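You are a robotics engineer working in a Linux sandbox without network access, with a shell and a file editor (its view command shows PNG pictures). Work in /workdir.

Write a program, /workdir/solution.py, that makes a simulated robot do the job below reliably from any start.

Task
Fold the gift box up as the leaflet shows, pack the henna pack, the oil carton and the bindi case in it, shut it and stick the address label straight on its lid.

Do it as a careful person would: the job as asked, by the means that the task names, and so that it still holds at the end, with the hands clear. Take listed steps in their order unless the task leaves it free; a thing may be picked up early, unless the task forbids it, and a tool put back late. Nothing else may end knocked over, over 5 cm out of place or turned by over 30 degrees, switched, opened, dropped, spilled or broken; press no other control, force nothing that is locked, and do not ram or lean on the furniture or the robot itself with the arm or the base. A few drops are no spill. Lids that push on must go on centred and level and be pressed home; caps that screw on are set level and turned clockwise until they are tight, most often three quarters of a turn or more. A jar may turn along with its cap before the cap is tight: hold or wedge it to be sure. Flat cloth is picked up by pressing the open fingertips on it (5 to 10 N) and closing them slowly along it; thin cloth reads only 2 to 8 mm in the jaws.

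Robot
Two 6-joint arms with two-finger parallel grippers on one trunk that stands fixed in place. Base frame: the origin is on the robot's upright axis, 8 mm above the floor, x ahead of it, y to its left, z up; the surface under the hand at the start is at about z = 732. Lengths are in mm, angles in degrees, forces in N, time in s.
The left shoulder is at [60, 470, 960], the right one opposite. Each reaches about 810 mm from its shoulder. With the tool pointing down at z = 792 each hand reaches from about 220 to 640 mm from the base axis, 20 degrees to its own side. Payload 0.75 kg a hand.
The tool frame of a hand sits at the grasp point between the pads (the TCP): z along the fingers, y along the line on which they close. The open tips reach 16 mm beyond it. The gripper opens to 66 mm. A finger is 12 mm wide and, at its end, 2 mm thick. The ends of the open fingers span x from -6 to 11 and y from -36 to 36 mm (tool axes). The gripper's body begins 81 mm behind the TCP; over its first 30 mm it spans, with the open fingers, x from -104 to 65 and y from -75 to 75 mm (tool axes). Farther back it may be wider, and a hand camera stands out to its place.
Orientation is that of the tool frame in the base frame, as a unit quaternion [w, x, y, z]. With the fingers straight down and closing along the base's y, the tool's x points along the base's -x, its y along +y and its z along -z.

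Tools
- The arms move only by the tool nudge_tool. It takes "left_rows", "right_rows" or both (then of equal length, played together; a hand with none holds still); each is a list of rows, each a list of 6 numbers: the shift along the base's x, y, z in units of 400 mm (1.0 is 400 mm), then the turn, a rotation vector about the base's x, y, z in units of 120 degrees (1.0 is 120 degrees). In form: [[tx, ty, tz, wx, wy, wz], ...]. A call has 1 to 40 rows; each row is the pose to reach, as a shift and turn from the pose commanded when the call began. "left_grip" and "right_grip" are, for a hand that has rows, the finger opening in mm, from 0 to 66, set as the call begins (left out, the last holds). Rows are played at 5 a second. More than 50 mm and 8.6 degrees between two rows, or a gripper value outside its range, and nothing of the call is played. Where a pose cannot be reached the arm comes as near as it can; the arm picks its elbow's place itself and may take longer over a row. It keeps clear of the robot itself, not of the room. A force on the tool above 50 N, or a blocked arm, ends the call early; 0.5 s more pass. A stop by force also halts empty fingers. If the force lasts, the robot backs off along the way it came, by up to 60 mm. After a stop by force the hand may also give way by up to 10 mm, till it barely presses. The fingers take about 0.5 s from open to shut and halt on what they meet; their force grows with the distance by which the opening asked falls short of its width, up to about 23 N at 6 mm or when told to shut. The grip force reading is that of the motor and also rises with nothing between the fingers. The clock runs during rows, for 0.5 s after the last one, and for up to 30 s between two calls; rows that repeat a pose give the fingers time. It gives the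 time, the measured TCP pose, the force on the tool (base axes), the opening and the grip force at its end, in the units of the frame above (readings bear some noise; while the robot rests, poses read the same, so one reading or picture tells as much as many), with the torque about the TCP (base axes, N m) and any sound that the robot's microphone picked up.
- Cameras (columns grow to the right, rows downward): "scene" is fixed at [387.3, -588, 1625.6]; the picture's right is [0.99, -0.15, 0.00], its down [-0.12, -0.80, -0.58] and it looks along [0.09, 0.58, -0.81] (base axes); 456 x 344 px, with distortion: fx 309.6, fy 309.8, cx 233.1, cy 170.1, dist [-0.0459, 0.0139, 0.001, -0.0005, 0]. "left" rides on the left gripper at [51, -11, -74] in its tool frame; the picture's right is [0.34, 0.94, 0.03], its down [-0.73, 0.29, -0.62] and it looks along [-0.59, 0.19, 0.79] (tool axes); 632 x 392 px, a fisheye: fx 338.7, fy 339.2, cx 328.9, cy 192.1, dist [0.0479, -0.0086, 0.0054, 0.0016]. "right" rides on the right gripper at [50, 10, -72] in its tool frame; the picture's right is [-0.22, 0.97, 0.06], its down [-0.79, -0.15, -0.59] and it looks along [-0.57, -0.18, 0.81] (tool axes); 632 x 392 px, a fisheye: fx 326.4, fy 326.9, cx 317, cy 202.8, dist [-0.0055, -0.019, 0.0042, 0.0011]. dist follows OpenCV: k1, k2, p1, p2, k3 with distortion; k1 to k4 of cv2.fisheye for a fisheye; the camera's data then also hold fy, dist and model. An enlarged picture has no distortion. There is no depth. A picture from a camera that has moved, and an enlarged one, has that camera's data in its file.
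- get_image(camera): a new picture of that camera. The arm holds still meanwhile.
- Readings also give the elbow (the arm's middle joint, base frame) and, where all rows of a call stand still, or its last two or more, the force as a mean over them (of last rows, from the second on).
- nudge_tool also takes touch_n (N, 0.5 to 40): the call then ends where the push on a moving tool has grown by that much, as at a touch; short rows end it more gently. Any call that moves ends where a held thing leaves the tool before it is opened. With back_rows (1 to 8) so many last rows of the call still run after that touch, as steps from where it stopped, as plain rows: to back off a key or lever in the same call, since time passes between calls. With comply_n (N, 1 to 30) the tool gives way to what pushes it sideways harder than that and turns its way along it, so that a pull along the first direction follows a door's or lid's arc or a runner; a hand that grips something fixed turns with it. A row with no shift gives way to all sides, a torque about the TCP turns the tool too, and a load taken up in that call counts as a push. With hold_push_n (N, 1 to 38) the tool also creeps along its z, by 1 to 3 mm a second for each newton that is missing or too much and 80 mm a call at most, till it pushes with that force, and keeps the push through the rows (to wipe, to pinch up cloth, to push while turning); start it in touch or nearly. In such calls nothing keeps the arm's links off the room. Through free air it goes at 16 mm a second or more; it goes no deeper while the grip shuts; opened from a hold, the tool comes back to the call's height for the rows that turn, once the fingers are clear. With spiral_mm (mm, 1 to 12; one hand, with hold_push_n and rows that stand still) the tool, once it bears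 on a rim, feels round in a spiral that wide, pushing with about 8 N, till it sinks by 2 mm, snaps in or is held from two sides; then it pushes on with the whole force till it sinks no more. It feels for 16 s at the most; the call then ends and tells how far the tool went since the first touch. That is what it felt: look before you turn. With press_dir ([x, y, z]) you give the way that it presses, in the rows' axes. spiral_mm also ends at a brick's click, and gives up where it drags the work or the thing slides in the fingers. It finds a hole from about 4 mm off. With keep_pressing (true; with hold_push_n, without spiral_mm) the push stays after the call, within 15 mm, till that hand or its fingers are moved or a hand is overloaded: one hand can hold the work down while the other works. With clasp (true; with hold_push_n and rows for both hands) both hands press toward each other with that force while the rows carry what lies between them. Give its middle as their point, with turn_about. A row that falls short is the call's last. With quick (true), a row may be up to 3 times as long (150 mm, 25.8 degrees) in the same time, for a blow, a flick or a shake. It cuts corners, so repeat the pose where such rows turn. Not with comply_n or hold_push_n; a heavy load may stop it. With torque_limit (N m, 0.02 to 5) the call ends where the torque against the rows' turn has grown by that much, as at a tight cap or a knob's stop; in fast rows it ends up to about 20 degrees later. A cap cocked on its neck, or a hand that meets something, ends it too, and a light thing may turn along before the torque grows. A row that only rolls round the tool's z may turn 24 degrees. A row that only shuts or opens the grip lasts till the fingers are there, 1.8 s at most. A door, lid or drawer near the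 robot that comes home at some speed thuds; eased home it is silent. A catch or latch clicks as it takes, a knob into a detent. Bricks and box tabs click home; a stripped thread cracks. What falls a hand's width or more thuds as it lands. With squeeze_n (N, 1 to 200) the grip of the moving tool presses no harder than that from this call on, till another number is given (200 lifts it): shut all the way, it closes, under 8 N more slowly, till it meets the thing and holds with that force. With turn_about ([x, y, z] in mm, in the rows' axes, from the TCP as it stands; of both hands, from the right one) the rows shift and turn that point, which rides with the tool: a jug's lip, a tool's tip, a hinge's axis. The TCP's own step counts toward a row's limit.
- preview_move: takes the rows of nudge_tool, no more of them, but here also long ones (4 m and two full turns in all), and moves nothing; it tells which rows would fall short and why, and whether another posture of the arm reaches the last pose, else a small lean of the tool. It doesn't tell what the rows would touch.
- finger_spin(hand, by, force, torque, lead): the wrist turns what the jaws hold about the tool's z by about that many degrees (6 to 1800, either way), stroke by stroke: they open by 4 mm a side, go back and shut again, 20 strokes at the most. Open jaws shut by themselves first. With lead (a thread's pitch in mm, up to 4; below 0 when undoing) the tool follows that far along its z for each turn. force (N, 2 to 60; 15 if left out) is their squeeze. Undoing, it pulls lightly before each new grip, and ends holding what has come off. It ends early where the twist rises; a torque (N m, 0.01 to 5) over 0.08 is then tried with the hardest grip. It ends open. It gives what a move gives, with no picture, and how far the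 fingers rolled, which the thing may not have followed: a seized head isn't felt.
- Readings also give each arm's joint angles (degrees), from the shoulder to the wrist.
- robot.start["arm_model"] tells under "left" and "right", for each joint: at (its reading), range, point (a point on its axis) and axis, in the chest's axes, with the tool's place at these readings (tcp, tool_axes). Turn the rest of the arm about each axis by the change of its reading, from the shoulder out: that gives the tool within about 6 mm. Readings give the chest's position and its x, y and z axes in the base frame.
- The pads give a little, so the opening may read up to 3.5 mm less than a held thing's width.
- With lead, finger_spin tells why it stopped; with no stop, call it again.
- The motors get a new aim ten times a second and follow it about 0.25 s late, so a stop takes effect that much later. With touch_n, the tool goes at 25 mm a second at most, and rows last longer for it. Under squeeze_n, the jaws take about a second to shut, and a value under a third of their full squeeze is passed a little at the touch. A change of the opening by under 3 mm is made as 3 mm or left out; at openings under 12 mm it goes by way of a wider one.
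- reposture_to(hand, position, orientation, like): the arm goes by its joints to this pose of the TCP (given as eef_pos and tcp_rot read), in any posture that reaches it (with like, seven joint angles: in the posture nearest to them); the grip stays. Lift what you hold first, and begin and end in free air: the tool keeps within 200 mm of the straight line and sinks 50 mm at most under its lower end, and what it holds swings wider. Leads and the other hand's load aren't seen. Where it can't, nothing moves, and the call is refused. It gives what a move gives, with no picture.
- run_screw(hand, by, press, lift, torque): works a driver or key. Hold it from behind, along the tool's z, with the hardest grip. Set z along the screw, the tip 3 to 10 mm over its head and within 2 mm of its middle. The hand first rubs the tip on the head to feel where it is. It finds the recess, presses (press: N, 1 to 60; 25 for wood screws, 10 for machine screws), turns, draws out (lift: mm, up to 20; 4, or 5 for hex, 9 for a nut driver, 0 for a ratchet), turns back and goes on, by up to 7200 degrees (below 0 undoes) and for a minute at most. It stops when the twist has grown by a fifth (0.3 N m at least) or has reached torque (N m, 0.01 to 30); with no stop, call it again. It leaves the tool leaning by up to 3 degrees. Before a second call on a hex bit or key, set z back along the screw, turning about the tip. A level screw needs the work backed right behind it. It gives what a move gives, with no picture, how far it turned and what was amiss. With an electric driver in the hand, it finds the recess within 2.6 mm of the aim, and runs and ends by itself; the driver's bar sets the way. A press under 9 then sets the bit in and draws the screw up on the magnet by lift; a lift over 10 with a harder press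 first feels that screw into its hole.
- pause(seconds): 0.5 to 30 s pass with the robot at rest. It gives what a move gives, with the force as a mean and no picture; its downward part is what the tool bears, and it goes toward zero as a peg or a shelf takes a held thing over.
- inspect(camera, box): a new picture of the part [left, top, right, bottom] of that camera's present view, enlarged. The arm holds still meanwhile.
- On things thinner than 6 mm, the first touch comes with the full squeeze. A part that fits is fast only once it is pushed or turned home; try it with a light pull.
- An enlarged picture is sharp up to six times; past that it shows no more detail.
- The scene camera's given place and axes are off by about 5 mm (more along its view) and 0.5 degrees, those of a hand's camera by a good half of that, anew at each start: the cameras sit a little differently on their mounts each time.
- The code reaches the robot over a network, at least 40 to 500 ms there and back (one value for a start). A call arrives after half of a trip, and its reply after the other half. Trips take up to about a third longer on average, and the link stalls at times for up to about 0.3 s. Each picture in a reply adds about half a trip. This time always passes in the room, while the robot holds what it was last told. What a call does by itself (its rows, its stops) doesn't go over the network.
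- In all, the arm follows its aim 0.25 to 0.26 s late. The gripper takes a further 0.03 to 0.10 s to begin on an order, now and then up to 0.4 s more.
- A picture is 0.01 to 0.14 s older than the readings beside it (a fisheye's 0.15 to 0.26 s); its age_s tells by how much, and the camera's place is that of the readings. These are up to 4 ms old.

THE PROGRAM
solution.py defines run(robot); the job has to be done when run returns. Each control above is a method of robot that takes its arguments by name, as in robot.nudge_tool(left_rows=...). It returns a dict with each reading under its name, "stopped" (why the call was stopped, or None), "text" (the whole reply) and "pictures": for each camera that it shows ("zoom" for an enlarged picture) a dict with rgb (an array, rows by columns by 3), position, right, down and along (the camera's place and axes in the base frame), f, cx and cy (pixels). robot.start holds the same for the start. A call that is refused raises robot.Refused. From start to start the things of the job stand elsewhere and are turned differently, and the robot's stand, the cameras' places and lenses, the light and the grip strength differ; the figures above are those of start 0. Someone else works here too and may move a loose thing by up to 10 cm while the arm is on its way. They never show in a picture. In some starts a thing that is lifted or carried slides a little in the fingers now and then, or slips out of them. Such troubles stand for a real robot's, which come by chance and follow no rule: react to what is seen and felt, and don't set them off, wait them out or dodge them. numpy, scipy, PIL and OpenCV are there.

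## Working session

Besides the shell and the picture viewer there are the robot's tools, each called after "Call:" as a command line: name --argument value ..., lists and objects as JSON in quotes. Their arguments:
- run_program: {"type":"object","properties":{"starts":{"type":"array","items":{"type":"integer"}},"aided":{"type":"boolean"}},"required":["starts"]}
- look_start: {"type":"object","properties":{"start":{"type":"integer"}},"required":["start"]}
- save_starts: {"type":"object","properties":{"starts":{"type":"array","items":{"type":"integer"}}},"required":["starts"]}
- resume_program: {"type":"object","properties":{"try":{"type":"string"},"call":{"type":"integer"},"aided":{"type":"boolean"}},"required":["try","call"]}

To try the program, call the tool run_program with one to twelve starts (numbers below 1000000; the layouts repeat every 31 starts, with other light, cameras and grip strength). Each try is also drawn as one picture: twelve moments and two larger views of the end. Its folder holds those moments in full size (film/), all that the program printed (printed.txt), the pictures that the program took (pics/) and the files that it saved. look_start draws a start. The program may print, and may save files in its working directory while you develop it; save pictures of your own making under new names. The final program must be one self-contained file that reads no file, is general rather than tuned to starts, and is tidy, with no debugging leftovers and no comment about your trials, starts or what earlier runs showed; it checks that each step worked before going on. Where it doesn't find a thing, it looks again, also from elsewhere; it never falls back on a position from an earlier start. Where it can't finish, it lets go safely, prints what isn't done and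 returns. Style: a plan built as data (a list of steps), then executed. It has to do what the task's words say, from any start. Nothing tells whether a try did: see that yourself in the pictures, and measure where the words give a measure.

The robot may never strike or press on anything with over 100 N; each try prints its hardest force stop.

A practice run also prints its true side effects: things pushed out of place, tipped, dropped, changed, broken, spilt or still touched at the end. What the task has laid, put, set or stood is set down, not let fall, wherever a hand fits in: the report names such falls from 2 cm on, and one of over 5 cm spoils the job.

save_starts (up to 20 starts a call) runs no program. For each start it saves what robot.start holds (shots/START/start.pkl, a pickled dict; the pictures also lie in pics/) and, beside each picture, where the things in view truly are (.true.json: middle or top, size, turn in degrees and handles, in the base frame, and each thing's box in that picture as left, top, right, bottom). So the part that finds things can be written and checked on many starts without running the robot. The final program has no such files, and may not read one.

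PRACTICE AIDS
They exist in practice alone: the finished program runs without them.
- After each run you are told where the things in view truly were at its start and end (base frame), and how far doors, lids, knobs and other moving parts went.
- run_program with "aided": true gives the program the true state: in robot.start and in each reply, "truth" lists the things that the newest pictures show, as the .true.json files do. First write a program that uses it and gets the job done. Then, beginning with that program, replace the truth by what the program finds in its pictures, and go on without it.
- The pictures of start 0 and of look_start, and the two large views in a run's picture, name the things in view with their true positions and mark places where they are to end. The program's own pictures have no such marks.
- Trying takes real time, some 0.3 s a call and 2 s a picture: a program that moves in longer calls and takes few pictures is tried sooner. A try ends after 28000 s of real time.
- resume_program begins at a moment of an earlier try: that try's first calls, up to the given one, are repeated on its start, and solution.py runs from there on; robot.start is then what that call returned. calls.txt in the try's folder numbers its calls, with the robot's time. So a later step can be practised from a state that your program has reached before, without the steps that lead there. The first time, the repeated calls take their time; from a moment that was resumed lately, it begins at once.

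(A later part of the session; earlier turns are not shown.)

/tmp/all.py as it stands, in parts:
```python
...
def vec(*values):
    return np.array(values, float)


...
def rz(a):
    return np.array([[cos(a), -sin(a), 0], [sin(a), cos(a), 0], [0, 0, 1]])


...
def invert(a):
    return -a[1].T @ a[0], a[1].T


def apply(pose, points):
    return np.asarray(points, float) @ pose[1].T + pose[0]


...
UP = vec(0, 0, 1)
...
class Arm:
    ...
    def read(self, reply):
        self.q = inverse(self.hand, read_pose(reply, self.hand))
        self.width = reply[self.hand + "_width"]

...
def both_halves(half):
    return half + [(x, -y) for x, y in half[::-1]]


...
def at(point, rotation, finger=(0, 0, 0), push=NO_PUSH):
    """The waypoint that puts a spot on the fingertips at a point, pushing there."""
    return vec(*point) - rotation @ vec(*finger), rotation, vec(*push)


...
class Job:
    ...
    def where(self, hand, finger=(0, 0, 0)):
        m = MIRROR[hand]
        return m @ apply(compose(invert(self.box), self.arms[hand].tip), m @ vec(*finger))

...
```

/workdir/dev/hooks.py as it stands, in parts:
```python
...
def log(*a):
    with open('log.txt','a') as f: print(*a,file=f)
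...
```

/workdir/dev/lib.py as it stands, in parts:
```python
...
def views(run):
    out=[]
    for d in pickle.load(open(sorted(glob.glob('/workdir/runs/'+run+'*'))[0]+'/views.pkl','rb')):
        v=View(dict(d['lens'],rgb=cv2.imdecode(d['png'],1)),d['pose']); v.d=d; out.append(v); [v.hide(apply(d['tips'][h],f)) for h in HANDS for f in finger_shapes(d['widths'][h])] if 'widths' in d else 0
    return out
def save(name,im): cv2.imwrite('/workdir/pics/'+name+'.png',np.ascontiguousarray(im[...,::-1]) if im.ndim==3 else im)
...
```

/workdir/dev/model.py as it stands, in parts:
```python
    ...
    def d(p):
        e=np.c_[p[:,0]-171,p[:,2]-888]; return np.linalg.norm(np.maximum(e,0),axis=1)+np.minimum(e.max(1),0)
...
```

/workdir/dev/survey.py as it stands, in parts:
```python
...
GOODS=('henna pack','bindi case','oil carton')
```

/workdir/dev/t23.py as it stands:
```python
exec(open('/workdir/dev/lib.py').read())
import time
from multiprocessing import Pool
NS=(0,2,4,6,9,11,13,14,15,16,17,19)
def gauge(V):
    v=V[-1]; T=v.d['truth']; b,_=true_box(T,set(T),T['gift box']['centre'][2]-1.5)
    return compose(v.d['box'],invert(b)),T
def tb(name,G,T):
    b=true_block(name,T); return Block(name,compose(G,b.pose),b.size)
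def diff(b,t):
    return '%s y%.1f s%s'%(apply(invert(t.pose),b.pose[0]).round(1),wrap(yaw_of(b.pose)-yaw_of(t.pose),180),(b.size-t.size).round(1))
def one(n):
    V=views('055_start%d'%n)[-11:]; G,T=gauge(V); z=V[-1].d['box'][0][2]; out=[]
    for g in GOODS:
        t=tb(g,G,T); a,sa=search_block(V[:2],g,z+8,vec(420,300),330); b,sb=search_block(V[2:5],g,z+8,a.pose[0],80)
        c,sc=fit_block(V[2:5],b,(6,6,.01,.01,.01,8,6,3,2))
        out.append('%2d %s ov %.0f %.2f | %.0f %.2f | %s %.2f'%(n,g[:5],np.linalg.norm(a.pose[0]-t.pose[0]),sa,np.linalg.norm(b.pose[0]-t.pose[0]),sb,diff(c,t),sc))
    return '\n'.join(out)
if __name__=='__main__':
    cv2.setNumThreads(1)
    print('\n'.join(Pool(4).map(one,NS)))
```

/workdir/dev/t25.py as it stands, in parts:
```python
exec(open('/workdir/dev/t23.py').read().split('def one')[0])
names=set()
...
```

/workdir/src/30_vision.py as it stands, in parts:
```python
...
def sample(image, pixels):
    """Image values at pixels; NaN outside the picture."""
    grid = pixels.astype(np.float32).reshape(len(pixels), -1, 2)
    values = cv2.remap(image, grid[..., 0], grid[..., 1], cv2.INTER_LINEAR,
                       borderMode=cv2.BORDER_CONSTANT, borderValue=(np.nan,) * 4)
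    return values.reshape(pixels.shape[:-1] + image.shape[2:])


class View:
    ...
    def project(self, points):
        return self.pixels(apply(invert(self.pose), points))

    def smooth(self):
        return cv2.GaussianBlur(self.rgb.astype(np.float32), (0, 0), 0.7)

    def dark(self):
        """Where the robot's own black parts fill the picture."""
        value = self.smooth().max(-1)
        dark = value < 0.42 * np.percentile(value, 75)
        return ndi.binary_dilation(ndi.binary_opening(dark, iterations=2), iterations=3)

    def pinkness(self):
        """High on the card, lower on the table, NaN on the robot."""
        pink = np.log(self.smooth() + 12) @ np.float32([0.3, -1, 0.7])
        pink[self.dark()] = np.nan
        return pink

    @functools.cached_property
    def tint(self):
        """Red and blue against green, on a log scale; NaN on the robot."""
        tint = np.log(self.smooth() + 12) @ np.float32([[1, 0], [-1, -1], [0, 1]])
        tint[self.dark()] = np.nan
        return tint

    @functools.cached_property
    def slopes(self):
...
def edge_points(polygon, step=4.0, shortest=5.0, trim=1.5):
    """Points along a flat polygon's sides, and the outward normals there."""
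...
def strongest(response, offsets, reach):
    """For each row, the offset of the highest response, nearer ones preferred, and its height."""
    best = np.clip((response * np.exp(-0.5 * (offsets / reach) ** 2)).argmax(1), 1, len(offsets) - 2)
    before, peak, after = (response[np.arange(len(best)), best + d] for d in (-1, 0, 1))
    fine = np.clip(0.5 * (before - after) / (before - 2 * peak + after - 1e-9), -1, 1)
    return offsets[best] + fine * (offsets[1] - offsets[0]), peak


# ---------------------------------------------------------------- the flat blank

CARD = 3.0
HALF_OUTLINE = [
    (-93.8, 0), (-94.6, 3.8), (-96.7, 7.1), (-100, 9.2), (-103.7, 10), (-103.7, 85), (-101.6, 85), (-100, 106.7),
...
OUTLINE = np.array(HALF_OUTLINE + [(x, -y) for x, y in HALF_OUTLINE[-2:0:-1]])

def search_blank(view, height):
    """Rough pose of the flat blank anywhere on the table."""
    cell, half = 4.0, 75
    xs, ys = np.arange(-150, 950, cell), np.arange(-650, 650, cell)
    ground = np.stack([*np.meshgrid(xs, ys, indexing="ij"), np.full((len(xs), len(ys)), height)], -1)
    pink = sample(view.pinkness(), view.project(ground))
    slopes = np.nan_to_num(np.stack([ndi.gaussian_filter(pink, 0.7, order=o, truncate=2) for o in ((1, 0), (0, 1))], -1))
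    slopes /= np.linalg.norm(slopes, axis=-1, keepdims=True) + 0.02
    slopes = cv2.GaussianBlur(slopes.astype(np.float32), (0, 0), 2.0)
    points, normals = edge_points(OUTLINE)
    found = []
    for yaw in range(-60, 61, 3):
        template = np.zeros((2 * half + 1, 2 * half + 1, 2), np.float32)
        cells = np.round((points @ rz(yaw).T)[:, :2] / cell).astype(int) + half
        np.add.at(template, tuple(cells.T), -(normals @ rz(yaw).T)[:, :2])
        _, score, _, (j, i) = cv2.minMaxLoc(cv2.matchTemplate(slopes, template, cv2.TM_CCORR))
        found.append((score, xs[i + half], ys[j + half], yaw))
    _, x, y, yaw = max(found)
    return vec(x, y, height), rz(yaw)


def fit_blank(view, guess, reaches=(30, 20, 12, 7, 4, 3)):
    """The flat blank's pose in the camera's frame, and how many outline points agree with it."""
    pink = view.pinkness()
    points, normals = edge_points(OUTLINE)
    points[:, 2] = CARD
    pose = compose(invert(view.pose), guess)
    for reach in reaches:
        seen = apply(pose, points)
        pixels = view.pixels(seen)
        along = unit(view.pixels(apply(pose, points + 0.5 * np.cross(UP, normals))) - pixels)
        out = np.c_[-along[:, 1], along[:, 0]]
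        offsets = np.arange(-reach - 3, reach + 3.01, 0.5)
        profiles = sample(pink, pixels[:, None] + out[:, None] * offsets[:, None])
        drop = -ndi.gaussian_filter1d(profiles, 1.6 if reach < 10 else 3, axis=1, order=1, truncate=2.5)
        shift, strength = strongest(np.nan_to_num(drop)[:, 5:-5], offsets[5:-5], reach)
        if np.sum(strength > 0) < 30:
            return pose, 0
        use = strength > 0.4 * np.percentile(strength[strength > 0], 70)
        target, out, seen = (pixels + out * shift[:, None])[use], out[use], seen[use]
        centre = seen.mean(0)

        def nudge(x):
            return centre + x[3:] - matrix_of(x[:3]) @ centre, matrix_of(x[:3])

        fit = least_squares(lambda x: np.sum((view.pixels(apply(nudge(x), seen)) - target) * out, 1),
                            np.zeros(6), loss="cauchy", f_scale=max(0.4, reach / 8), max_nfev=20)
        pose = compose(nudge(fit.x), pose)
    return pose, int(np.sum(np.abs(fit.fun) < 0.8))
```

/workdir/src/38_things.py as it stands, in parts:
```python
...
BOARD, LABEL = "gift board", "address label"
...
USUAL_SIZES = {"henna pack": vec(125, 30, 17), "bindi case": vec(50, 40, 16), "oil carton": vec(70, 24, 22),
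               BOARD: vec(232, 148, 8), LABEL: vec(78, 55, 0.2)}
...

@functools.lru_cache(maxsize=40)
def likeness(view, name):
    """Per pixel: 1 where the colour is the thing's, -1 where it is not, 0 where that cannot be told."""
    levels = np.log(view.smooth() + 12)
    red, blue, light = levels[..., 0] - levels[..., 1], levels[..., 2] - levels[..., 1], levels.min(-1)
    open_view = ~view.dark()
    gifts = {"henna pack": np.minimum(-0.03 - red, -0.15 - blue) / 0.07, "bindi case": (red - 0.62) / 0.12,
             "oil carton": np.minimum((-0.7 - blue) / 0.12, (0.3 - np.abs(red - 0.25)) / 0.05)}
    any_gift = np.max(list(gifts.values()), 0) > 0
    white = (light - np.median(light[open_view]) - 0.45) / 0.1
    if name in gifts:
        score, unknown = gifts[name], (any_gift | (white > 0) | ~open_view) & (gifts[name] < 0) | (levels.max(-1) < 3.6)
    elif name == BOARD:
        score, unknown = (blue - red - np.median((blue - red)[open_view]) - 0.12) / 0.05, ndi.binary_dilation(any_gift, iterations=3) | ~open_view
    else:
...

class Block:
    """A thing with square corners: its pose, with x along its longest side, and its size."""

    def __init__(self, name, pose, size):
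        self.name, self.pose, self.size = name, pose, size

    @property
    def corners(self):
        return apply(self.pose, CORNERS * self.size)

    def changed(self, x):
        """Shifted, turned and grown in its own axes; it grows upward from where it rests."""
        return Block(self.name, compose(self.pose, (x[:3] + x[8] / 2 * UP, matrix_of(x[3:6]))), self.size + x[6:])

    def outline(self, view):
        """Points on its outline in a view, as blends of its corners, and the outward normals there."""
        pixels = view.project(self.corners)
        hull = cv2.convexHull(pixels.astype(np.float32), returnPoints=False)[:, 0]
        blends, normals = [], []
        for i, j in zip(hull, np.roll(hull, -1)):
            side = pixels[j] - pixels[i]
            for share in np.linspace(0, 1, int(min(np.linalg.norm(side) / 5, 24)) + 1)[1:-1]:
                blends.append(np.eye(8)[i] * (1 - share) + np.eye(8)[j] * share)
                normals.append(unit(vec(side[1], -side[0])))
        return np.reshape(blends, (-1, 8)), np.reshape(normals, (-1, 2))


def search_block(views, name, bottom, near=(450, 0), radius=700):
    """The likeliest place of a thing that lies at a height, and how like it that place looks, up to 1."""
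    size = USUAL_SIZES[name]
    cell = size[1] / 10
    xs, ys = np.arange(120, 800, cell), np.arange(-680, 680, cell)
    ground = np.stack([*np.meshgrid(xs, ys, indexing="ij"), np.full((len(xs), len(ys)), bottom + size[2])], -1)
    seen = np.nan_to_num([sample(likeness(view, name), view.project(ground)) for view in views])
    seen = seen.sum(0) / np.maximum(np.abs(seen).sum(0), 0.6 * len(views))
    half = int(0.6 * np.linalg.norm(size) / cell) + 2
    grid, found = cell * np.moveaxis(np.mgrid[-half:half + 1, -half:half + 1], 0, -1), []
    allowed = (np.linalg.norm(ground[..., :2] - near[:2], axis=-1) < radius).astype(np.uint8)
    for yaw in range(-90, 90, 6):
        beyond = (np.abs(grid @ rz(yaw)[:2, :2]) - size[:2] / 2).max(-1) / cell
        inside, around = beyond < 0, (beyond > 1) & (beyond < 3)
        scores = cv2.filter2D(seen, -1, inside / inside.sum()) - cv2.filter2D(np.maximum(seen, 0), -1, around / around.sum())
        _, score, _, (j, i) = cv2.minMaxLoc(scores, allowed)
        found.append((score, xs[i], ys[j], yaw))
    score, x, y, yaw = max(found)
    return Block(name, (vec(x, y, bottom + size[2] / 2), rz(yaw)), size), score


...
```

```bash
cd /workdir; python3 - <<'E'
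import re
s=open('src/30_vision.py').read()
a=s.index('def search_blank'); b=s.index('def fit_blank')
s=s[:a]+'''def search_blank(view, height):
    return search_outline([(view, view.pinkness())], OUTLINE, height, range(-60, 61, 3), 4.0, 2.0)


'''+s[b:]
s=s.replace('''

# ---------------------------------------------------------------- the flat blank
''','''

def search_outline(shades, outline, height, yaws, cell, blur, near=(400, 0), radius=650):
    """Rough pose of a level outline inside which images are higher than around it; `shades` holds (view, image)."""
    points, normals = edge_points(outline, cell)
    half = int(np.linalg.norm(points, axis=1).max() / cell) + 2
    offsets = cell * np.arange(-(radius // cell) - half, radius // cell + half + 1)
    ground = np.stack(np.meshgrid(near[0] + offsets, near[1] + offsets, height, indexing="ij"), -1)[:, :, 0]
    total, found = 0, []
    for view, image in shades:
        seen = sample(image, view.project(ground))
        slopes = np.nan_to_num(np.dstack([ndi.gaussian_filter(seen, 0.7, order, truncate=2) for order in ((1, 0), (0, 1))]))
        total = total + slopes / (np.linalg.norm(slopes, axis=-1, keepdims=True) + 0.02)
    total = cv2.GaussianBlur(total.astype(np.float32), (0, 0), blur)
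    for yaw in yaws:
        template = np.zeros((2 * half + 1, 2 * half + 1, 2), np.float32)
        cells = np.round((points @ rz(yaw).T)[:, :2] / cell).astype(int) + half
        np.add.at(template, tuple(cells.T), -(normals @ rz(yaw).T)[:, :2])
        _, score, _, (j, i) = cv2.minMaxLoc(cv2.matchTemplate(total, template, cv2.TM_CCORR))
        found.append((score, i + half, j + half, yaw))
    _, i, j, yaw = max(found)
    return ground[i, j], rz(yaw)


# ---------------------------------------------------------------- the flat blank
''')
open('src/30_vision.py','w').write(s)
s=open('src/38_things.py').read()
a=s.index('@functools'); b=s.index('class Block')
s=s[:a]+'''@functools.lru_cache(maxsize=40)
def shade(view, name):
    """An image that is higher on a thing than around it; NaN on the robot."""
    levels = np.log(view.smooth() + 12)
    red, blue = levels[..., 0] - levels[..., 1], levels[..., 2] - levels[..., 1]
    image = {"henna pack": np.clip(np.minimum(-0.02 - red, -0.12 - blue), 0, 0.3),
             "bindi case": np.clip(red - 0.45, 0, 0.3),
             "oil carton": np.clip(np.minimum(-0.55 - blue, 0.9 - 3 * np.abs(red - 0.22)), 0, 0.3),
             BOARD: 0.5 * levels[..., 2] - levels[..., 0], LABEL: 0.25 * levels[..., 2]}[name]
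    image = cv2.morphologyEx(image, cv2.MORPH_CLOSE, np.ones((5, 5)))
    return np.where(view.fingers | (view.dark() & (name == BOARD)), np.nan, image)


'''+s[b:]
a=s.index('def search_block')
s=s[:a]+'''def search_block(views, name, bottom, near, radius):
    """The likeliest place of a thing that rests at a height."""
    size = USUAL_SIZES[name]
    outline = both_halves([(-size[0] / 2, size[1] / 2), (size[0] / 2, size[1] / 2)])
    top, rotation = search_outline([(view, shade(view, name)) for view in views], outline, bottom + size[2],
                                   range(-90, 90, 5), 2 + size[1] / 75, 1.3, near, radius)
    return Block(name, (top - size[2] / 2 * UP, rotation), size)


def fit_block(views, guess, spread, reaches=(18, 12, 8, 5, 4)):
    """Fit a thing to its outline in the views; gives it and, for each view, the share of the outline that agrees."""
    x, spread = np.zeros(9), vec(*spread)
    for reach in reaches:
        matches, block = [], guess.changed(x * spread)
        for view in views:
            blends, normals = block.outline(view)
            pixels = view.project(blends @ block.corners)
            shift, strength = steepest_drop(shade(view, guess.name), pixels, normals, reach)
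            found = strength > 0.008
            matches.append((view, blends[found], (pixels + normals * shift[:, None])[found], normals[found], len(found)))

        def misses(x):
            corners = guess.changed(x * spread).corners
            return [np.sum((view.project(blends @ corners) - target) * normals, 1) for view, blends, target, normals, _ in matches]

        x = least_squares(lambda x: np.concatenate(misses(x) + [x] * 4), x, loss="cauchy", f_scale=max(1, reach / 4), max_nfev=8).x
    return guess.changed(x * spread), vec(*(np.sum(np.abs(miss) < 2.5) / match[-1] for miss, match in zip(misses(x), matches)))
'''
s=s.replace("int(min(np.linalg.norm(side) / 5, 24)) + 1)[1:-1]","int(np.clip(np.linalg.norm(side) / 5, 2, 24)) + 1)[1:-1]")
open('src/38_things.py','w').write(s)
s=open('src/30_vision.py').read()
s=s.replace('''        offsets = np.arange(-reach - 3, reach + 3.01, 0.5)
        profiles = sample(pink, pixels[:, None] + out[:, None] * offsets[:, None])
        drop = -ndi.gaussian_filter1d(profiles, 1.6 if reach < 10 else 3, axis=1, order=1, truncate=2.5)
        shift, strength = strongest(np.nan_to_num(drop)[:, 5:-5], offsets[5:-5], reach)
''','''        shift, strength = steepest_drop(pink, pixels, out, reach)
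''')
s=s.replace('''def search_outline(''','''def steepest_drop(image, pixels, outward, reach):
    """For each pixel, how far outward of it the image drops most steeply, and how steeply."""
    offsets = np.arange(-reach - 3, reach + 3.01, 0.5)
    profiles = sample(image, pixels[:, None] + outward[:, None] * offsets[:, None])
    drop = -ndi.gaussian_filter1d(profiles, 1.6 if reach < 10 else 3, axis=1, order=1, truncate=2.5)
    return strongest(np.nan_to_num(drop)[:, 5:-5], offsets[5:-5], reach)


def search_outline(''')
open('src/30_vision.py','w').write(s)
s=open('dev/t23.py').read()
a=s.index('def one')
s=s[:a]+'''def one(n):
    V=views('055_start%d'%n)[-11:]; G,T=gauge(V); z=V[-1].d['box'][0][2]; out=[]
    a=search_block(V[:2],BOARD,z,(430,300),260); B,sb=fit_block(V[:2],a,(8,8,.01,.01,.01,5,10,8,.01)); t=tb(BOARD,G,T)
    out.append('%2d board %.0f | %s %s'%(n,np.linalg.norm(a.pose[0]-t.pose[0]),diff(B,t),sb))
    a=search_block(V[6:8],LABEL,z+75,(400,-350),220); b,sb=fit_block(V[6:8],a,(8,8,3,.01,.01,8,1,1,.01)); t=tb(LABEL,G,T)
    c,sc=fit_block(V[8:],b,(8,8,3,.01,.01,8,1,1,.01))
    out.append('   label %.0f %.0f %s | %s %s'%(np.linalg.norm(a.pose[0]-t.pose[0]),np.linalg.norm(b.pose[0]-t.pose[0]),sb,diff(c,t),sc))
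    for g in GOODS:
        t=tb(g,G,T); b=search_block(V[2:5],g,z+8,B.pose[0],200)
        c,sc=fit_block(V[2:5],b,(6,6,.01,.01,.01,8,5,2.5,1.5))
        out.append('   %s %.0f | %s %s'%(g[:5],np.linalg.norm(b.pose[0]-t.pose[0]),diff(c,t),sc))
    return re.sub(r'(?<=[^ \\n]) +',' ','\\n'.join(out)).replace('[ ','[').replace('0.','.')
if __name__=='__main__':
    cv2.setNumThreads(1)
    print('\\n'.join(Pool(2).map(one,NS)))
'''
open('dev/t23.py','w').write(s)
E
time OMP_NUM_THREADS=1 python3 dev/t23.py
```

```text
 0 board 6 | [-2.7 -.9 .5] y-.6 s[-15.1 -12.8 -. ] [.93 1. ]
   label 1 9 [.97 .94] | [.2 -.5 -3.1] y.4 s[-.1 .4 .2] [.96 .9 1. ]
   henna 5 | [-.9 2.4 -.3] y-.0 s[-2.2 -1.1 -.7] [.91 1. 1. ]
   bindi 1 | [.4 .8 -.4] y.2 s[-3.9 -.7 -1.8] [.98 .97 .79]
   oil c 2 | [.4 1.1 -.7] y.5 s[-2.3 -.9 -1.3] [.44 1. 1. ]
 2 board 4 | [-1.9 1.1 -.5] y-.0 s[-15.6 -12.1 -. ] [.83 .77]
   label 3 2 [.96 .78] | [. 1.2 .8] y-.5 s[-.3 .1 .2] [.97 1. .99]
   henna 6 | [-.4 -3.6 -1.1] y.3 s[-4.3 -12. -2.3] [.02 .91 .65]
   bindi 7 | [1.1 1.1 -1.1] y-89.6 s[-9.2 8.7 -2.3] [.85 .74 .26]
   oil c 2 | [-.5 -.5 -.4] y-.1 s[-1.6 -1.6 -.9] [1. 1. 1.]
 4 board 7 | [-8.6 -2.4 .5] y.7 s[-27.1 -12.6 -. ] [.85 .61]
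   label 2 13 [.98 .96] | [-.4 1. -.4] y-.0 s[.4 .8 .2] [.94 1. 1. ]
   henna 7 | [2.4 -2.3 .2] y-.7 s[-.9 -1.5 -1.6] [.44 .52 .57]
   bindi 5 | [1. -2. -.1] y.0 s[-3.3 -.3 -2.2] [1. 1. 1.]
   oil c 2 | [-.7 2.7 -.3] y-.3 s[-2.9 -4.5 -1.7] [.22 1. .98]
 6 board 2 | [-1.4 .5 -.5] y.1 s[-12.9 -12.7 -1. ] [.96 .68]
   label 2 2 [.94 .3 ] | [-1.8 -.1 -.6] y.1 s[.4 .4 .2] [.97 1. 1. ]
   henna 5 | [-5.2 2. .1] y-1.8 s[-.3 -4.7 .1] [.18 .53 .39]
   bindi 3 | [-. -.4 -2.4] y-.1 s[-2.3 -1.2 -2.8] [1. 1. 1.]
   oil c 3 | [. .2 -1.3] y-.9 s[-3.5 -3. -1.6] [1. 1. .85]
 9 board 2 | [.4 -.3 .5] y-.5 s[-13. -1.8 -. ] [.81 .49]
   label 6 8 [.93 .92] | [-2.3 1.3 -.4] y.3 s[-.6 -.1 .2] [.94 1. 1. ]
   henna 5 | [3.2 1.6 1.1] y.8 s[-7. -9.7 2.3] [.7 .21 .96]
   bindi 4 | [-.3 -2.1 .3] y.0 s[-5.8 -5.4 -.4] [.76 1. .96]
   oil c 5 | [-. -.3 .2] y.7 s[-3.3 -2.1 -.6] [1. .84 1. ]
11 board 6 | [-1.3 -3.4 -.5] y.5 s[-13.7 -15.5 -. ] [.92 .93]
   label 2 1 [.94 .94] | [.2 1.1 . ] y-.3 s[.4 .6 .2] [.97 1. 1. ]
   henna 3 | [-3.6 1.6 .6] y.4 s[-4.4 -2.8 1.2] [.4 .65 .82]
   bindi 3 | [2.9 .9 .4] y-.9 s[-6.2 -5.9 -.2] [.14 .96 .96]
   oil c 2 | [1.1 1.3 -.9] y.5 s[-3.3 -2.1 -1.7] [.88 .97 1. ]
13 board 3 | [-2.7 4.7 .5] y.2 s[-14.5 -16.9 1. ] [.65 .75]
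   label 2 1 [.51 .98] | [-.6 .2 1.4] y.3 s[-.3 .2 .2] [.97 .99 .91]
   henna 6 | [1.8 -1.7 .1] y.0 s[-8.2 -14.5 -1.8] [.19 .94 .69]
   bindi 2 | [-1.8 1. .3] y-.0 s[-5.5 -4.7 -1.3] [.74 .78 .55]
   oil c 4 | [2. -2.9 -.3] y.2 s[-2.9 -3.9 -1.5] [.23 .67 1. ]
14 board 6 | [.4 1.5 -.5] y.1 s[-11.2 -13.2 -. ] [.79 .5 ]
   label 5 5 [.93 .94] | [-.4 -.4 -1.4] y.3 s[-.2 .2 .2] [.93 1. 1. ]
   henna 3 | [-. 1.3 -1.4] y-.4 s[-4.5 -3.6 -.7] [.79 .85 .98]
   bindi 5 | [-.9 -1. -1.3] y-.5 s[-2.7 -1.1 -2.7] [.58 .88 .86]
   oil c 2 | [-.4 -1.1 -.2] y-.7 s[-1.4 -2. .5] [1. 1. 1.]
15 board 2 | [-2.3 .3 -.5] y.5 s[-15. -14.5 -. ] [.58 .61]
   label 2 2 [1. .] | [-.4 -.8 -.4] y-.5 s[-.1 .2 .2] [1. .92 1. ]
   henna 5 | [-1.2 -2.3 -1.6] y.4 s[-1.3 -1.1 -3.1] [.95 .98 .79]
   bindi 2 | [3.9 -2.5 -4.9] y1.0 s[-6.2 -4.3 -9.7] [.67 .47 1. ]
   oil c 2 | [1.4 -2.8 -1.5] y-.2 s[-3.4 -6.1 -2.1] [.08 .61 1. ]
16 board 9 | [1.7 -.6 .5] y-.7 s[-17.5 -14.7 -. ] [.72 .41]
   label 2 3 [.96 . ] | [-1.1 -.1 -1.1] y.5 s[.1 .5 .2] [1. .99 .94]
   henna 0 | [1.3 .5 .6] y-.5 s[-3.1 -8. 1.2] [.89 .86 .83]
   bindi 9 | [3. .9 .1] y1.0 s[-7.5 -11.9 1.2] [.88 .86 .09]
   oil c 1 | [-.3 1. .5] y-.1 s[-2.5 -4.1 1.1] [.41 1. 1. ]
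17 board 4 | [.2 -.3 -.5] y-.5 s[-12.8 -11.6 -. ] [.66 .7 ]
   label 2 2 [.76 .95] | [.5 .1 1.8] y-.0 s[-.2 .2 .2] [.94 .99 1. ]
   henna 3 | [-.2 -1.5 -2. ] y.3 s[-1.8 -6.2 -2. ] [.96 .58 .74]
   bindi 5 | [.1 -.6 -.8] y.1 s[-2.1 -1.4 -1.6] [.21 1. 1. ]
   oil c 2 | [.2 .6 -.3] y-.2 s[-2.9 -1.3 .5] [.51 1. .87]
19 board 3 | [1.9 -2. -.5] y-.3 s[-14. -13.9 -. ] [.93 .84]
   label 2 3 [.98 .98] | [-.7 .5 1.2] y-.3 s[.5 .6 .2] [1. 1. 1.]
   henna 2 | [-3. -4.6 .1] y-.2 s[-.3 -16.4 .1] [.29 .75 .82]
   bindi 2 | [1. 2.7 -2. ] y-.4 s[-3. -5.6 -4.1] [.94 .69 .66]
   oil c 1 | [-1.8 -. .7] y-.2 s[-1.4 -2.1 1.5] [.41 1. 1. ]
real	0m8.285s
user	0m15.725s
sys	0m0.203s
```

```bash
cd /workdir; cat > dev/t26.py <<'E'
exec(open('/workdir/dev/t23.py').read().split('def one')[0])
def contrast(view,block):
    levels=np.log(view.smooth()+12); blends,normals=block.outline(view)
    ring=sample(levels,view.project(blends@block.corners)+14*normals)
    d=levels-np.nanmedian(ring,0); tint=np.linalg.norm(d-d.mean(-1,keepdims=True),axis=-1)
    im=np.minimum(0.35,1.5*tint+np.maximum(0,d.max(-1)-0.05))
    return np.where(view.fingers,np.nan,cv2.morphologyEx(im,cv2.MORPH_CLOSE,np.ones((3,3))))
rows=[]
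for n in NS[1:9]:
    V=views('055_start%d'%n)[-11:]; G,T=gauge(V); row=[]
    for g in GOODS:
        t=tb(g,G,T)
        for v in (V[0],V[2],V[3],V[4]):
            u=v.project(t.pose[0]); w=180 if g[0]=='h' else 120
            im=np.uint8(np.nan_to_num(contrast(v,t),nan=.17)*700)
            row.append(cv2.resize(cv2.getRectSubPix(im,(w,w*4//5),tuple(map(float,u))),(100,80),interpolation=cv2.INTER_AREA)[::-1,::-1])
    rows.append(np.hstack(row))
save('m',np.vstack(rows))
E
python3 dev/t26.py
```

```text
(no output)
```

View /workdir/pics/m.png

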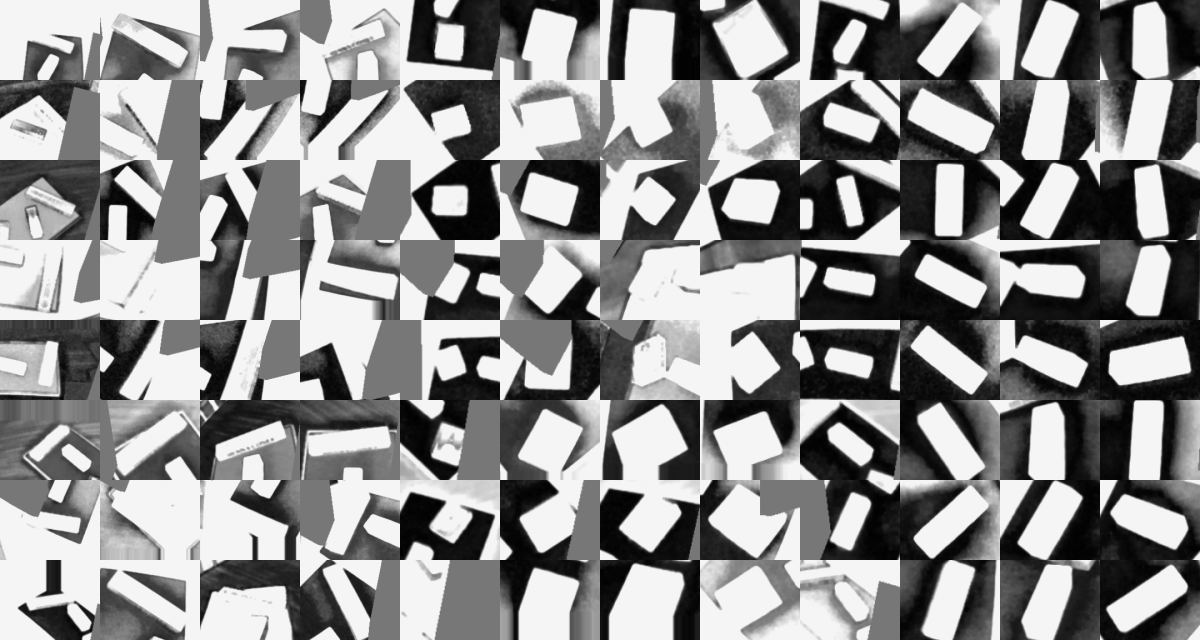

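```bash
cd /workdir; python3 - <<'E'
s=open('src/38_things.py').read()
s=s.replace('''    levels = np.log(view.smooth() + 12)
    red, blue = l''','''    levels = np.log(view.smooth() + 12)
    if name != LABEL:
        levels = cv2.morphologyEx(levels, cv2.MORPH_OPEN, np.ones((5, 5)))
    red, blue = l''')
s=s.replace('''np.minimum(-0.02 - red, -0.12 - blue), 0, 0.3)''','''2 * np.minimum(0.02 - red, -0.1 - blue), 0, 0.3)''').replace("np.clip(red - 0.45, 0, 0.3)","np.clip(red - 0.35, 0, 0.3)").replace("-0.55 - blue","-0.45 - blue")
open('src/38_things.py','w').write(s)
s=open('dev/t23.py').read()
a=s.index('def one')
open('dev/t27.py','w').write(s[:a]+'''def one(n):
    V=views('055_start%d'%n)[-11:]; G,T=gauge(V); z=V[-1].d['box'][0][2]; out=[]; B=tb(BOARD,G,T)
    for g in GOODS:
        t=tb(g,G,T); b=search_block(V[2:5],g,z+8,B.pose[0],200)
        c,sc=fit_block(V[2:5],b,(6,6,.01,.01,.01,8,*(USUAL_SIZES[g]*(.06,.03 if g[0]!='b' else .06,.02))))
        out.append('%s %s'%(diff(c,t),sc.round(1)))
    return re.sub(r'(?<=[^ \\n]) +',' ',' | '.join(out)).replace('[ ','[').replace('0.','.')
if __name__=='__main__':
    cv2.setNumThreads(1)
    print('\\n'.join(Pool(2).map(one,NS)))
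''')
E
time OMP_NUM_THREADS=1 python3 dev/t27.py
```

```text
[-1. 2.4 -.1] y.0 s[-1.2 .1 -.2] [1. 1. 1.] | [.9 1. .4] y.2 s[-1.5 -.8 -.1] [1. .8 .7] | [.4 1.1 -.6] y.4 s[-1.8 -.2 -1.1] [.5 1. 1. ]
[-2. -.4 -. ] y-.7 s[-6.8 -7.1 -. ] [.1 1. .9] | [1.4 .9 -.9] y89.9 s[-8.5 1.4 -1.9] [.8 .7 .5] | [-.5 -.5 -.5] y-.0 s[-1. -.8 -1. ] [1. 1. 1.]
[2.4 -2. 1. ] y-.4 s[-.3 -.6 -.1] [.6 .5 .6] | [1.9 -1.8 1.4] y.1 s[-4. -.3 .9] [.9 1. 1. ] | [-.7 2.2 -.5] y-.1 s[-2.2 -3.7 -1.9] [.6 1. 1. ]
[-3.1 1.5 -. ] y-.9 s[-1.3 -2.9 -.1] [.3 .4 .5] | [-.8 -.7 -1.5] y-.1 s[-2.9 -.5 -1. ] [.9 1. 1. ] | [.2 .5 -1.5] y-.3 s[-2.4 -1.8 -2.1] [1. 1. 1.]
[.7 1. -. ] y.5 s[-1.4 -7.2 -. ] [.7 .4 .7] | [-.2 -2.2 .5] y.4 s[-.8 -4.8 -.1] [.7 1. .9] | [.1 -.2 .4] y.6 s[-2.5 -1.7 -.1] [1. 1. 1.]
[-3.8 1.6 .1] y.5 s[-3.5 -1. .3] [.5 .7 .8] | [2.1 -.8 .5] y-.9 s[-5.4 -2.2 -.1] [.6 1. 1. ] | [1. 1.6 -.6] y.3 s[-2.6 -.6 -1.3] [1. .9 1. ]
[1.7 3.6 1. ] y-.1 s[-4.1 -5.9 -.1] [.6 1. .7] | [-.3 -1.2 1.5] y-.0 s[-4.5 -2.9 1. ] [.7 .9 .8] | [2.3 -2.5 .5] y.3 s[-2.3 -3.8 -.1] [.5 .7 1. ]
[-1.1 .9 -1. ] y-.4 s[-1.8 -3.2 -. ] [.9 .8 1. ] | [-1. -1.7 .5] y-.3 s[-2. -1.2 1. ] [.6 1. .8] | [-.5 -1. -.4] y-.5 s[-.6 -1. .1] [1. 1. 1.]
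[-1.2 -2.7 -1.2] y.3 s[-.7 . -2.4] [1. 1. .9] | [.5 -2.2 -.5] y.8 s[-5.6 -2.9 -1. ] [.6 .6 1. ] | [1.4 -1.9 -1.5] y-.0 s[-2. -3.7 -1.9] [.3 .8 1. ]
[1. .8 -. ] y.1 s[-2.8 -.8 -.1] [1. .9 .3] | [2.7 .5 -.5] y.5 s[-5.7 -3.1 -. ] [1. .8 .4] | [-.4 .9 .5] y-.1 s[-1.9 -3.1 1. ] [.5 1. 1. ]
[.2 -.1 -1. ] y.2 s[-1.5 -1.4 -.1] [.8 1. .7] | [.5 -.6 -.5] y-.0 s[-2.2 -1.1 -1. ] [.7 1. 1. ] | [.4 .8 -.7] y-.6 s[-1.4 -.5 -.4] [.6 1. .9]
[-1.5 .7 -. ] y-.7 s[-.8 -4.2 -. ] [.5 .7 .5] | [1.2 1.1 .5] y-.6 s[-.9 -2. .9] [.9 .8 .7] | [-1.8 -.1 .6] y-.3 s[-.7 -1.3 1.1] [.5 1. 1. ]
real	0m5.351s
user	0m10.052s
sys	0m0.152s
```

```bash
cd /workdir; ls runs/053*; sed -n '/^STATE=/,$p' runs/053*/solution.py | tail -n +2; for r in 030 031 036 041 045 048 049 050 051; do echo "#### $r"; sed -n '/^STATE=/,$p' runs/$r*/solution.py | tail -n +2 | cut -c1-230; done
```

```text
calls.txt
film
film.png
log.txt
pics
printed.txt
rec.pkl
s01_down_r.png
s02_touch_r.png
s03_30_r.png
s04_58_r.png
s05_shut_r.png
s06_up1_r.png
s07_up2_r.png
s08_up3_r.png
solution.py
states.pkl
views.pkl
def zoom(name,cam,c,w):
    rig=Dev.rig; v=rig.look(cam); u=v.project(c); r=w*v.lens['f']/np.linalg.norm(c-v.pose[0]); H,W=v.rgb.shape[:2]
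    bx=np.clip(np.r_[u-[r,.62*r],u+[r,.62*r]],0,[W-1,H-1,W-1,H-1])
    rgb=rig.robot.inspect(camera=cam,box=[int(x) for x in bx])['pictures']['zoom']['rgb'][::-1,::-1]
    Dev.npic+=1; cv2.imwrite('s%02d_%s_z.png'%(Dev.npic,name),np.asarray(rgb,np.uint8)[...,::-1])
def lab(n):
    snap(n,cams=('right',)); t=Dev.truth['address label']; log('   label',t['centre'],t['yaw'],t['tilt'],t['size'],t['foot_top_z'])
def experiment(job):
    rig=job.rig; t=Thing('address label')
    frame=compose((t.centre,rz(t.yaw+90)),(vec(-15,0,0),np.eye(3)))
    def go(path,speed=60,grip=None,**k): return rig.move({'right':[(*compose(frame,w[:2]),frame[1]@w[2]) for w in path]},speed,None if grip is None else {'right':grip},**k)
    r=attitude(15,0,90); s=np.sign((r@vec(0,1,0))[0]); log('s',s)
    pad=lambda w:(2,-s*w/2,-10)
    h=Hinge((0,0,0),(-1,0,0))
    go([at((-32,0,60),r,pad(66))],150,66); go([at((-32,0,1),r,pad(66))],60,dwell=1); lab('down')
    go([at(h.behind(0,23,0),r,pad(66))],25,dwell=1); lab('touch')
    go([at(h.behind(a,23-a/40,0),r,pad(66)) for a in sweep(0,30)],30,dwell=1); lab('30')
    go([at(h.behind(a,23-a/40,0),r,pad(66)) for a in sweep(30,58)],30,dwell=1); lab('58')
    checkpoint('hooked')
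    for w in (44,22,0): go([at(h.behind(58,21.5,0),r,pad(w))],55,w)
    go([at(h.behind(58,21.5,0),r,pad(0))],55,dwell=3); lab('shut')
    checkpoint('pinched')
    go([at((0,0,45),r,pad(0))],30); lab('up1')
    go([at((15,0,75),r,pad(0))],30); lab('up2')
    go([at((25,0,110),r,pad(0))],30); lab('up3')
    checkpoint('peeled')
#### 030
def experiment(job):
    job.stand_by('right'); job.move('left',[at((-15,175,125),attitude(0,10,0)),at((-15,175,125),attitude(0,10,90))],150); job.pin('left',-12,38,30,18,roll=90); relocate(job)
    job.fold_ear('right','back'); job.fold_ear('right','front'); survey(job,'right'); checkpoint('ears2')
    job.raise_side('right'); checkpoint('raised')
    job.stand_by('left',90); job.move('left',[at((-15,175,125),attitude(0,10,0))],150); job.stand_by('left'); job.square_walls('left'); job.angles.update(front=90,back=90); checkpoint('squared')
    job.lock_side('right'); survey(job,'right'); checkpoint('side')
#### 031
def experiment(job):
    job.stand_by('left',90); job.move('left',[at((-15,175,125),attitude(0,10,0))],150); job.stand_by('left')
    job.pin('left',-14,42,30,27)
    job.raise_side('right'); checkpoint('raised')
    job.square_walls('left'); job.angles.update(front=90,back=90); checkpoint('squared')
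    job.lock_side('right'); survey(job,'right'); job.stand_by('left'); checkpoint('side')
#### 036
def experiment(job):
    hand='right'; r=attitude(14, 0, -180)
    job.move(hand, [at((-3, 85, 9), r), at((-3, 85, 70), r)], 60)
    r=attitude(0, 10, -110)
    job.move(hand, [at((0, 84, 64), r)], 100, grip=0, dwell=2)
    for f in (5,10,15,20,30):
        job.move(hand, [at((0, 84, 57), r,push=-f*UP)], 25, dwell=2)
    snap('press', cams=[hand])
    job.move(hand, [at((0, 84, 57), r),at((0,84,80),r)], 60)
    job.stand_by('left'); survey(job,'right'); checkpoint('side')
    for r,d in ((attitude(10,35,-90),130),):
        _,R,_=job.placed('left',at((0,0,0),r))
        job.rig.move({'left':[viewpoint(job.rig,'left',apply(job.box,vec(0,-80,10)),R,210)]},150,dwell=1)
    snap('in',cams=['left'])
#### 041
def experiment(job):
    job.pin('right',-12,78,50,58,force=30,z=51)
    job.fold_ear('left','back'); job.fold_ear('left','front'); survey(job,'left'); checkpoint('ears3')
    job.raise_side('left'); checkpoint('raised2')
    log(job.lock_side('left')); job.stand_by('right'); survey(job,'left'); checkpoint('sides')
#### 045
def experiment(job):
    job.stand_by('right',-180); job.hold_wall('right',(vec(380,-35,job.box[0][2]),rz(0))); survey(job,'left'); checkpoint('held')
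    job.pry_side('left'); checkpoint('raised2'); job.stand_side('left'); log(job.lock_side('left'))
    job.stand_by('left'); job.free_wall('right'); job.stand_by('right'); survey(job,'left'); survey(job,'right');  checkpoint('sides'); snap('done')
#### 048
def experiment(job):
    job.stand_side('left'); job.roll_side('left'); job.free_wall('right'); job.stand_by('right'); checkpoint('rolled'); job.pinch_side('left');  log(job.click_side('left'))
    job.stand_by('left');  survey(job,'left'); survey(job,'right');  checkpoint('sides'); snap('done')
#### 049
def experiment(job):
    job.pinch_side('left') or log(job.click_side('left'))
    job.stand_by('left');  survey(job,'left'); survey(job,'right');  checkpoint('sides'); snap('done')
#### 050
def experiment(job):
    job.stand_by('left',-180); job.hold_wall('left',(vec(372,10,job.box[0][2]),rz(0))); job.free_wall('left'); job.stand_by('left'); job.stand_by('right'); relocate(job); checkpoint('placed')
    for name,x,y,roll,tilt in (('henna pack',26,0,-90,28),('bindi case',-15,37,-180,-7),('oil carton',-5,-31,-90,11)):
        t=Thing(name); job.put('left',t,job.pick('left',t),x,y,roll,tilt); log(name,Dev.truth[name])
    survey(job,'left'); checkpoint('packed'); snap('packed'); log([(n,apply(invert(job.box),Dev.truth[n]['centre']),Dev.truth[n]['yaw']) for n in ('henna pack','bindi case','oil carton')])
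    job.bend_flap(); relocate(job); checkpoint('flap'); snap('flap')
    job.bend_wings(); job.stand_by('left'); job.stand_by('right'); snap('wings'); relocate(job); checkpoint('wings')
    job.shut_lid(); job.stand_by('right'); snap('shut'); relocate(job); checkpoint('shut')
#### 051
def experiment(job):
    job.rig.move({'right':[rest_pose('right')]},160)
    for name,x,y,roll,tilt,slide in (('henna pack',29,0,-90,28,0),('bindi case',-19,37,-180,-7,6),('oil carton',-2,-31,-90,11,0)):
        t=Thing(name); job.put('left',t,job.pick('left',t),x,y,roll,tilt,slide)
    survey(job,'left'); checkpoint('packed'); snap('packed'); log([(n,apply(invert(job.box),Dev.truth[n]['centre']),Dev.truth[n]['yaw']) for n in ('henna pack','bindi case','oil carton')])
    job.bend_wings(); job.stand_by('left'); job.stand_by('right'); survey(job,'left'); checkpoint('wings')
    job.bend_flap(); snap('flap'); relocate(job); checkpoint('flap')
    job.shut_lid(); job.stand_by('right'); snap('shut'); relocate(job); checkpoint('shut')
```

```bash
cd /workdir; cat dev/dry.py; cat dev/t21.py; grep -n "^def " dev/model.py; cat L
```

```text
# dry run of an experiment with ideal motion: reach, plate, hand-hand and table clearances; draws moments
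exec(open('/workdir/dev/lib.py').read()); exec(open('/workdir/dev/model.py').read())
exec(open('/workdir/dev/survey.py').read())
SHOTS=[]; VERBOSE=True; WORST={}
def log(*a): pass
def checkpoint(*a): pass
def snap(*a,**k): pass
def tstate(): return ''
def tchange(): return ''
def relocate(job): pass
class Dev: truth=pickle.loads(pickle.load(open('/workdir/runs/049_start1/states.pkl','rb'))['sides'])['truth']
Rig.look=lambda *a:None
class FakeRobot:
    def pause(s,**k): return {}
def dry_job(x=380,y=0,yaw=0,z=742,state=None):
    rig=Rig.__new__(Rig); rig.robot=FakeRobot(); rig.arms={}; rig.reply=__import__('collections').defaultdict(lambda:None,text='')
    st=state or pickle.loads(pickle.load(open('/workdir/runs/006_start1/states.pkl','rb'))['cal']); rig.mounts=st['rig']['mounts']
    for h in HANDS:
        a=rig.arms[h]=Arm.__new__(Arm); a.__dict__.update(st['arms'][h])
    job=Job(rig); job.box=(vec(x,y,z),rz(yaw)); rig.job=job
    if state: job.__dict__.update(st['job']); job.things={n:Block(*b) for n,b in job.things.items()}
    return job
def _rows(self,steps):
    self.todo=steps; return []
def _play(self,call):
    import inspect
    who='/'.join(f.function for f in inspect.stack()[2:6] if f.function not in('move','<module>','experiment','<lambda>','dry'))
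    hs=[h for h in HANDS if h+'_rows' in call]; res={}
    cards={n:apply(p,edge_points(PANELS[n][3],8)[0]+1.5*UP) for n,p in panel_poses(self.job.angles).items()}
    def note(k,v):
        res[k]=min(res.get(k,(999,)),v)
    for h in hs:
        if h+'_grip' in call: self.arms[h].width=call[h+'_grip']
    for i in range(len(self.arms[hs[0]].todo)):
        for h in hs:
            a=self.arms[h]; t,a.push=a.todo[i]; q=a.joints_for(t); note('jump',(-np.abs(q-a.q).max(),i)); a.q=a.aim=q
            m=np.minimum(q-JOINT_LOW,JOINT_HIGH-q); note('joint',(m.min(),'j%d'%m.argmin(),i)); note('plate',(*plate_gap(h,t,a.width),i))
            for k,p in hand_model(a.width).items():
                b=apply(compose(invert(self.job.box),t),p[1])
                if not k.startswith('fin'): note('table',(b[:,2].min(),k,i))
                if (b[:,2]<82).any(): note('wide',(-np.abs(b[b[:,2]<82,1]).max(),k,i))
                if not k.startswith('fin'):
                    for n,c in cards.items(): note('card',((apply(compose(invert(t),self.job.box),c)@p[2][:,:3].T+p[2][:,3]).max(1).min(),k,n,i))
        L,R=self.arms['left'],self.arms['right']; note('hands',(*hand_gap(L.tip,L.width,R.tip,R.width),i))
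    bad={k:v for k,v in res.items() if v[0]<dict(joint=2,plate=3,table=12,hands=8,wide=-2400,card=2,jump=-25)[k]}
    if bad and VERBOSE: print(' ',who,hs[0][0].upper(),'; '.join('%s %.0f %s'%(k,v[0],' '.join(map(str,v[1:]))) for k,v in bad.items()))
    return 'click'
Arm.rows_for=_rows; Rig.play=_play; _reaches=Arm.reaches
_move=Rig.move
def _m(self,*a,**k):
    Arm.reaches=lambda s,t,m=0:True
    try: return _move(self,*a,**k)
    finally: Arm.reaches=_reaches
Rig.move=_m
def render(hands,A,title='',eyes=((-1,0.0,0.25),(0,1,0.1),(-0.01,0,1)),size=330,scale=0.62):
    tris=[]
    for k,p in panel_polys(A).items():
        for i in range(1,len(p)-1): tris.append((p[[0,i,i+1]],(255,150,190)))
    for (t,w),c in zip(hands,((120,160,255),(130,220,130))):
        for v,_,_,sim in hand_model(w).values():
            for s in sim: tris.append((apply(t,v[s]),c))
    ims=[]
    for e in eyes:
        e=unit(vec(*e)); r=unit(np.cross(-e,UP)); u=np.cross(r,-e); M=np.array([r,-u,e]); im=np.full((size,size,3),255,np.uint8); Z=np.full((size,size),-1e9)
        for t,c in tris:
            p=(t-vec(20,0,90))@M.T*scale+[size/2,size/2,0]; n=np.cross(p[1]-p[0],p[2]-p[0])
            if np.linalg.norm(n)<1e-6: continue
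            n=unit(n); m=np.zeros((size,size),np.uint8); cv2.fillConvexPoly(m,np.round(p[:,:2]).astype(np.int32),1); yy,xx=np.nonzero(m)
            z=np.clip(p[0,2]-(n[0]*(xx-p[0,0])+n[1]*(yy-p[0,1]))/(n[2]+1e-9),p[:,2].min(),p[:,2].max()); k=z>Z[yy,xx]
            Z[yy[k],xx[k]]=z[k]; im[yy[k],xx[k]]=np.array(c)*(0.45+0.55*abs(n@unit(vec(.4,-.6,1))))
        ims.append(im)
    im=np.hstack(ims); cv2.putText(im,title,(3,14),0,.5,(0,0,0)); return im
def draw(job,title='',**A):
    import os
    if title not in os.environ.get('DRAW','').split(','): return
    SHOTS.append(render([(compose(invert(job.box),a.tip),a.width) for a in job.arms.values()],A,title))
def show(cols=1):
    while len(SHOTS)%cols: SHOTS.append(SHOTS[0]*0)
    save('m',np.vstack([np.hstack(SHOTS[i:i+cols]) for i in range(0,len(SHOTS),cols)]))
if len(sys.argv)>1 and sys.argv[0].endswith('dry.py'):
    exec(open('/workdir/dev/'+sys.argv[1]+'.py').read())
    if len(sys.argv)>3:
        experiment(dry_job(state=pickle.loads(pickle.load(open(glob.glob('/workdir/runs/'+sys.argv[2]+'*')[0]+'/states.pkl','rb'))[sys.argv[3]])))
    else:
        for pose in eval(sys.argv[2]) if len(sys.argv)>2 else [(384,35,-3)]:
            print(pose); experiment(dry_job(*pose))
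    if SHOTS: show()
import sys; sys.argv=['x']
exec(open('/workdir/dev/dry.py').read())
for n in range(20):
    T=start_truth(n); b=T['gift box']; job=dry_job(*b['centre'][:2],b['yaw']+90,b['centre'][2]-1.5)
    G=[true_block(g,T) for g in GOODS if g in T]; c=np.mean([g.pose[0] for g in G],0)
    job.overview('left'); a=len(list(itertools.islice(job.look_round('left',c,270),4))); job.travel('left',rest_pose('left'),105)
    job.overview('right'); a2=len(list(itertools.islice(job.look_round('right',true_block(LABEL,T).pose[0],200),3))); job.travel('right',rest_pose('right'),105)
    d=G[0].pose[0]-G[1].pose[0]
    job.things={LABEL:true_block(LABEL,T),BOARD:Block('',(c,rz(atan2(d[1],d[0]))),vec(235,155,8))}
    p=job.folding_place(); print(n,a,a2,job.box[0],b['yaw']+90,'->',p[0],round(yaw_of(p))); job.slide_blank(p)
    for h in HANDS: job.stand_by(h)
4:def _box(x,y,z): return np.array(list(itertools.product(x,y,z)),float)
5:def hand_parts(w):
14:def hand_model(w):
25:def hand_gap(ta,wa,tb,wb):
35:def plate_gap(hand,tip,w):
40:def _sym(half): return half+[(x,-y) for x,y in half[::-1]]
41:def panel_polys(A):
#!/bin/bash
# show log of the latest (or given) run and montage its snaps
cd /workdir; D=$(ls -d runs/${1}* | tail -1); echo $D; date +%H:%M
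grep -v '^  File\|^    ' $D/log.txt | tail -${2:-60} | cut -c1-${3:-260}
ls $D/s[0-9]*.png >/dev/null 2>&1 && python3 mont.py pics/m.png ${COLS:-4} ${W:-440} 0 $(ls $D/s[0-9]*.png | tail -${N:-16})
```

```bash
cd /workdir; python3 - <<'E'
s=open('dev/t23.py').read()
a=s.index('def one')
open('dev/t28.py','w').write(s[:a]+'''def one(n):
    V=views('055_start%d'%n)[-11:]; G,T=gauge(V); z=V[-1].d['box'][0][2]; B=tb(BOARD,G,T); out=[str(B.size)]
    for g in GOODS:
        t=tb(g,G,T); b=search_block(V[:2],g,z+8,(430,290),280)
        others=np.vstack([apply(o.pose,edge_points(both_halves([(-o.size[0]/2,o.size[1]/2),(o.size[0]/2,o.size[1]/2)]),3,trim=0)[0]) for o in (tb(h,G,T) for h in GOODS if h!=g)])
        p=np.abs(apply(invert(t.pose),others)); p=p[p[:,0]<14]
        out.append('%.0f gap %.0f'%(np.linalg.norm(b.pose[0]-t.pose[0]),p[:,1].min()-t.size[1]/2 if len(p) else 99))
    return ' | '.join(out)
if __name__=='__main__':
    cv2.setNumThreads(1)
    print('\\n'.join(Pool(2).map(one,NS)))
''')
E
time OMP_NUM_THREADS=1 python3 dev/t28.py
```

```text
[234. 163.   8.] | 7 gap 43 | 6 gap 28 | 9 gap 16
[249. 157.   8.] | 7 gap 74 | 9 gap 99 | 8 gap 99
[244. 165.   8.] | 7 gap 18 | 5 gap 99 | 12 gap 32
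[234. 154.   9.] | 4 gap 28 | 5 gap 99 | 50 gap 45
[239. 159.   8.] | 3 gap 142 | 4 gap 25 | 2 gap 99
[238. 158.   8.] | 11 gap 147 | 11 gap 99 | 12 gap 99
[235. 152.   7.] | 12 gap 30 | 11 gap 99 | 16 gap 99
[235. 159.   8.] | 3 gap 27 | 9 gap 99 | 11 gap 99
[255. 148.   8.] | 7 gap 99 | 4 gap 99 | 4 gap 99
[229. 152.   8.] | 9 gap 22 | 10 gap 99 | 14 gap 28
[238. 154.   8.] | 2 gap 34 | 7 gap 25 | 6 gap 18
[241. 172.   8.] | 8 gap 99 | 5 gap 99 | 6 gap 99
real	0m5.435s
user	0m10.169s
sys	0m0.152s
```

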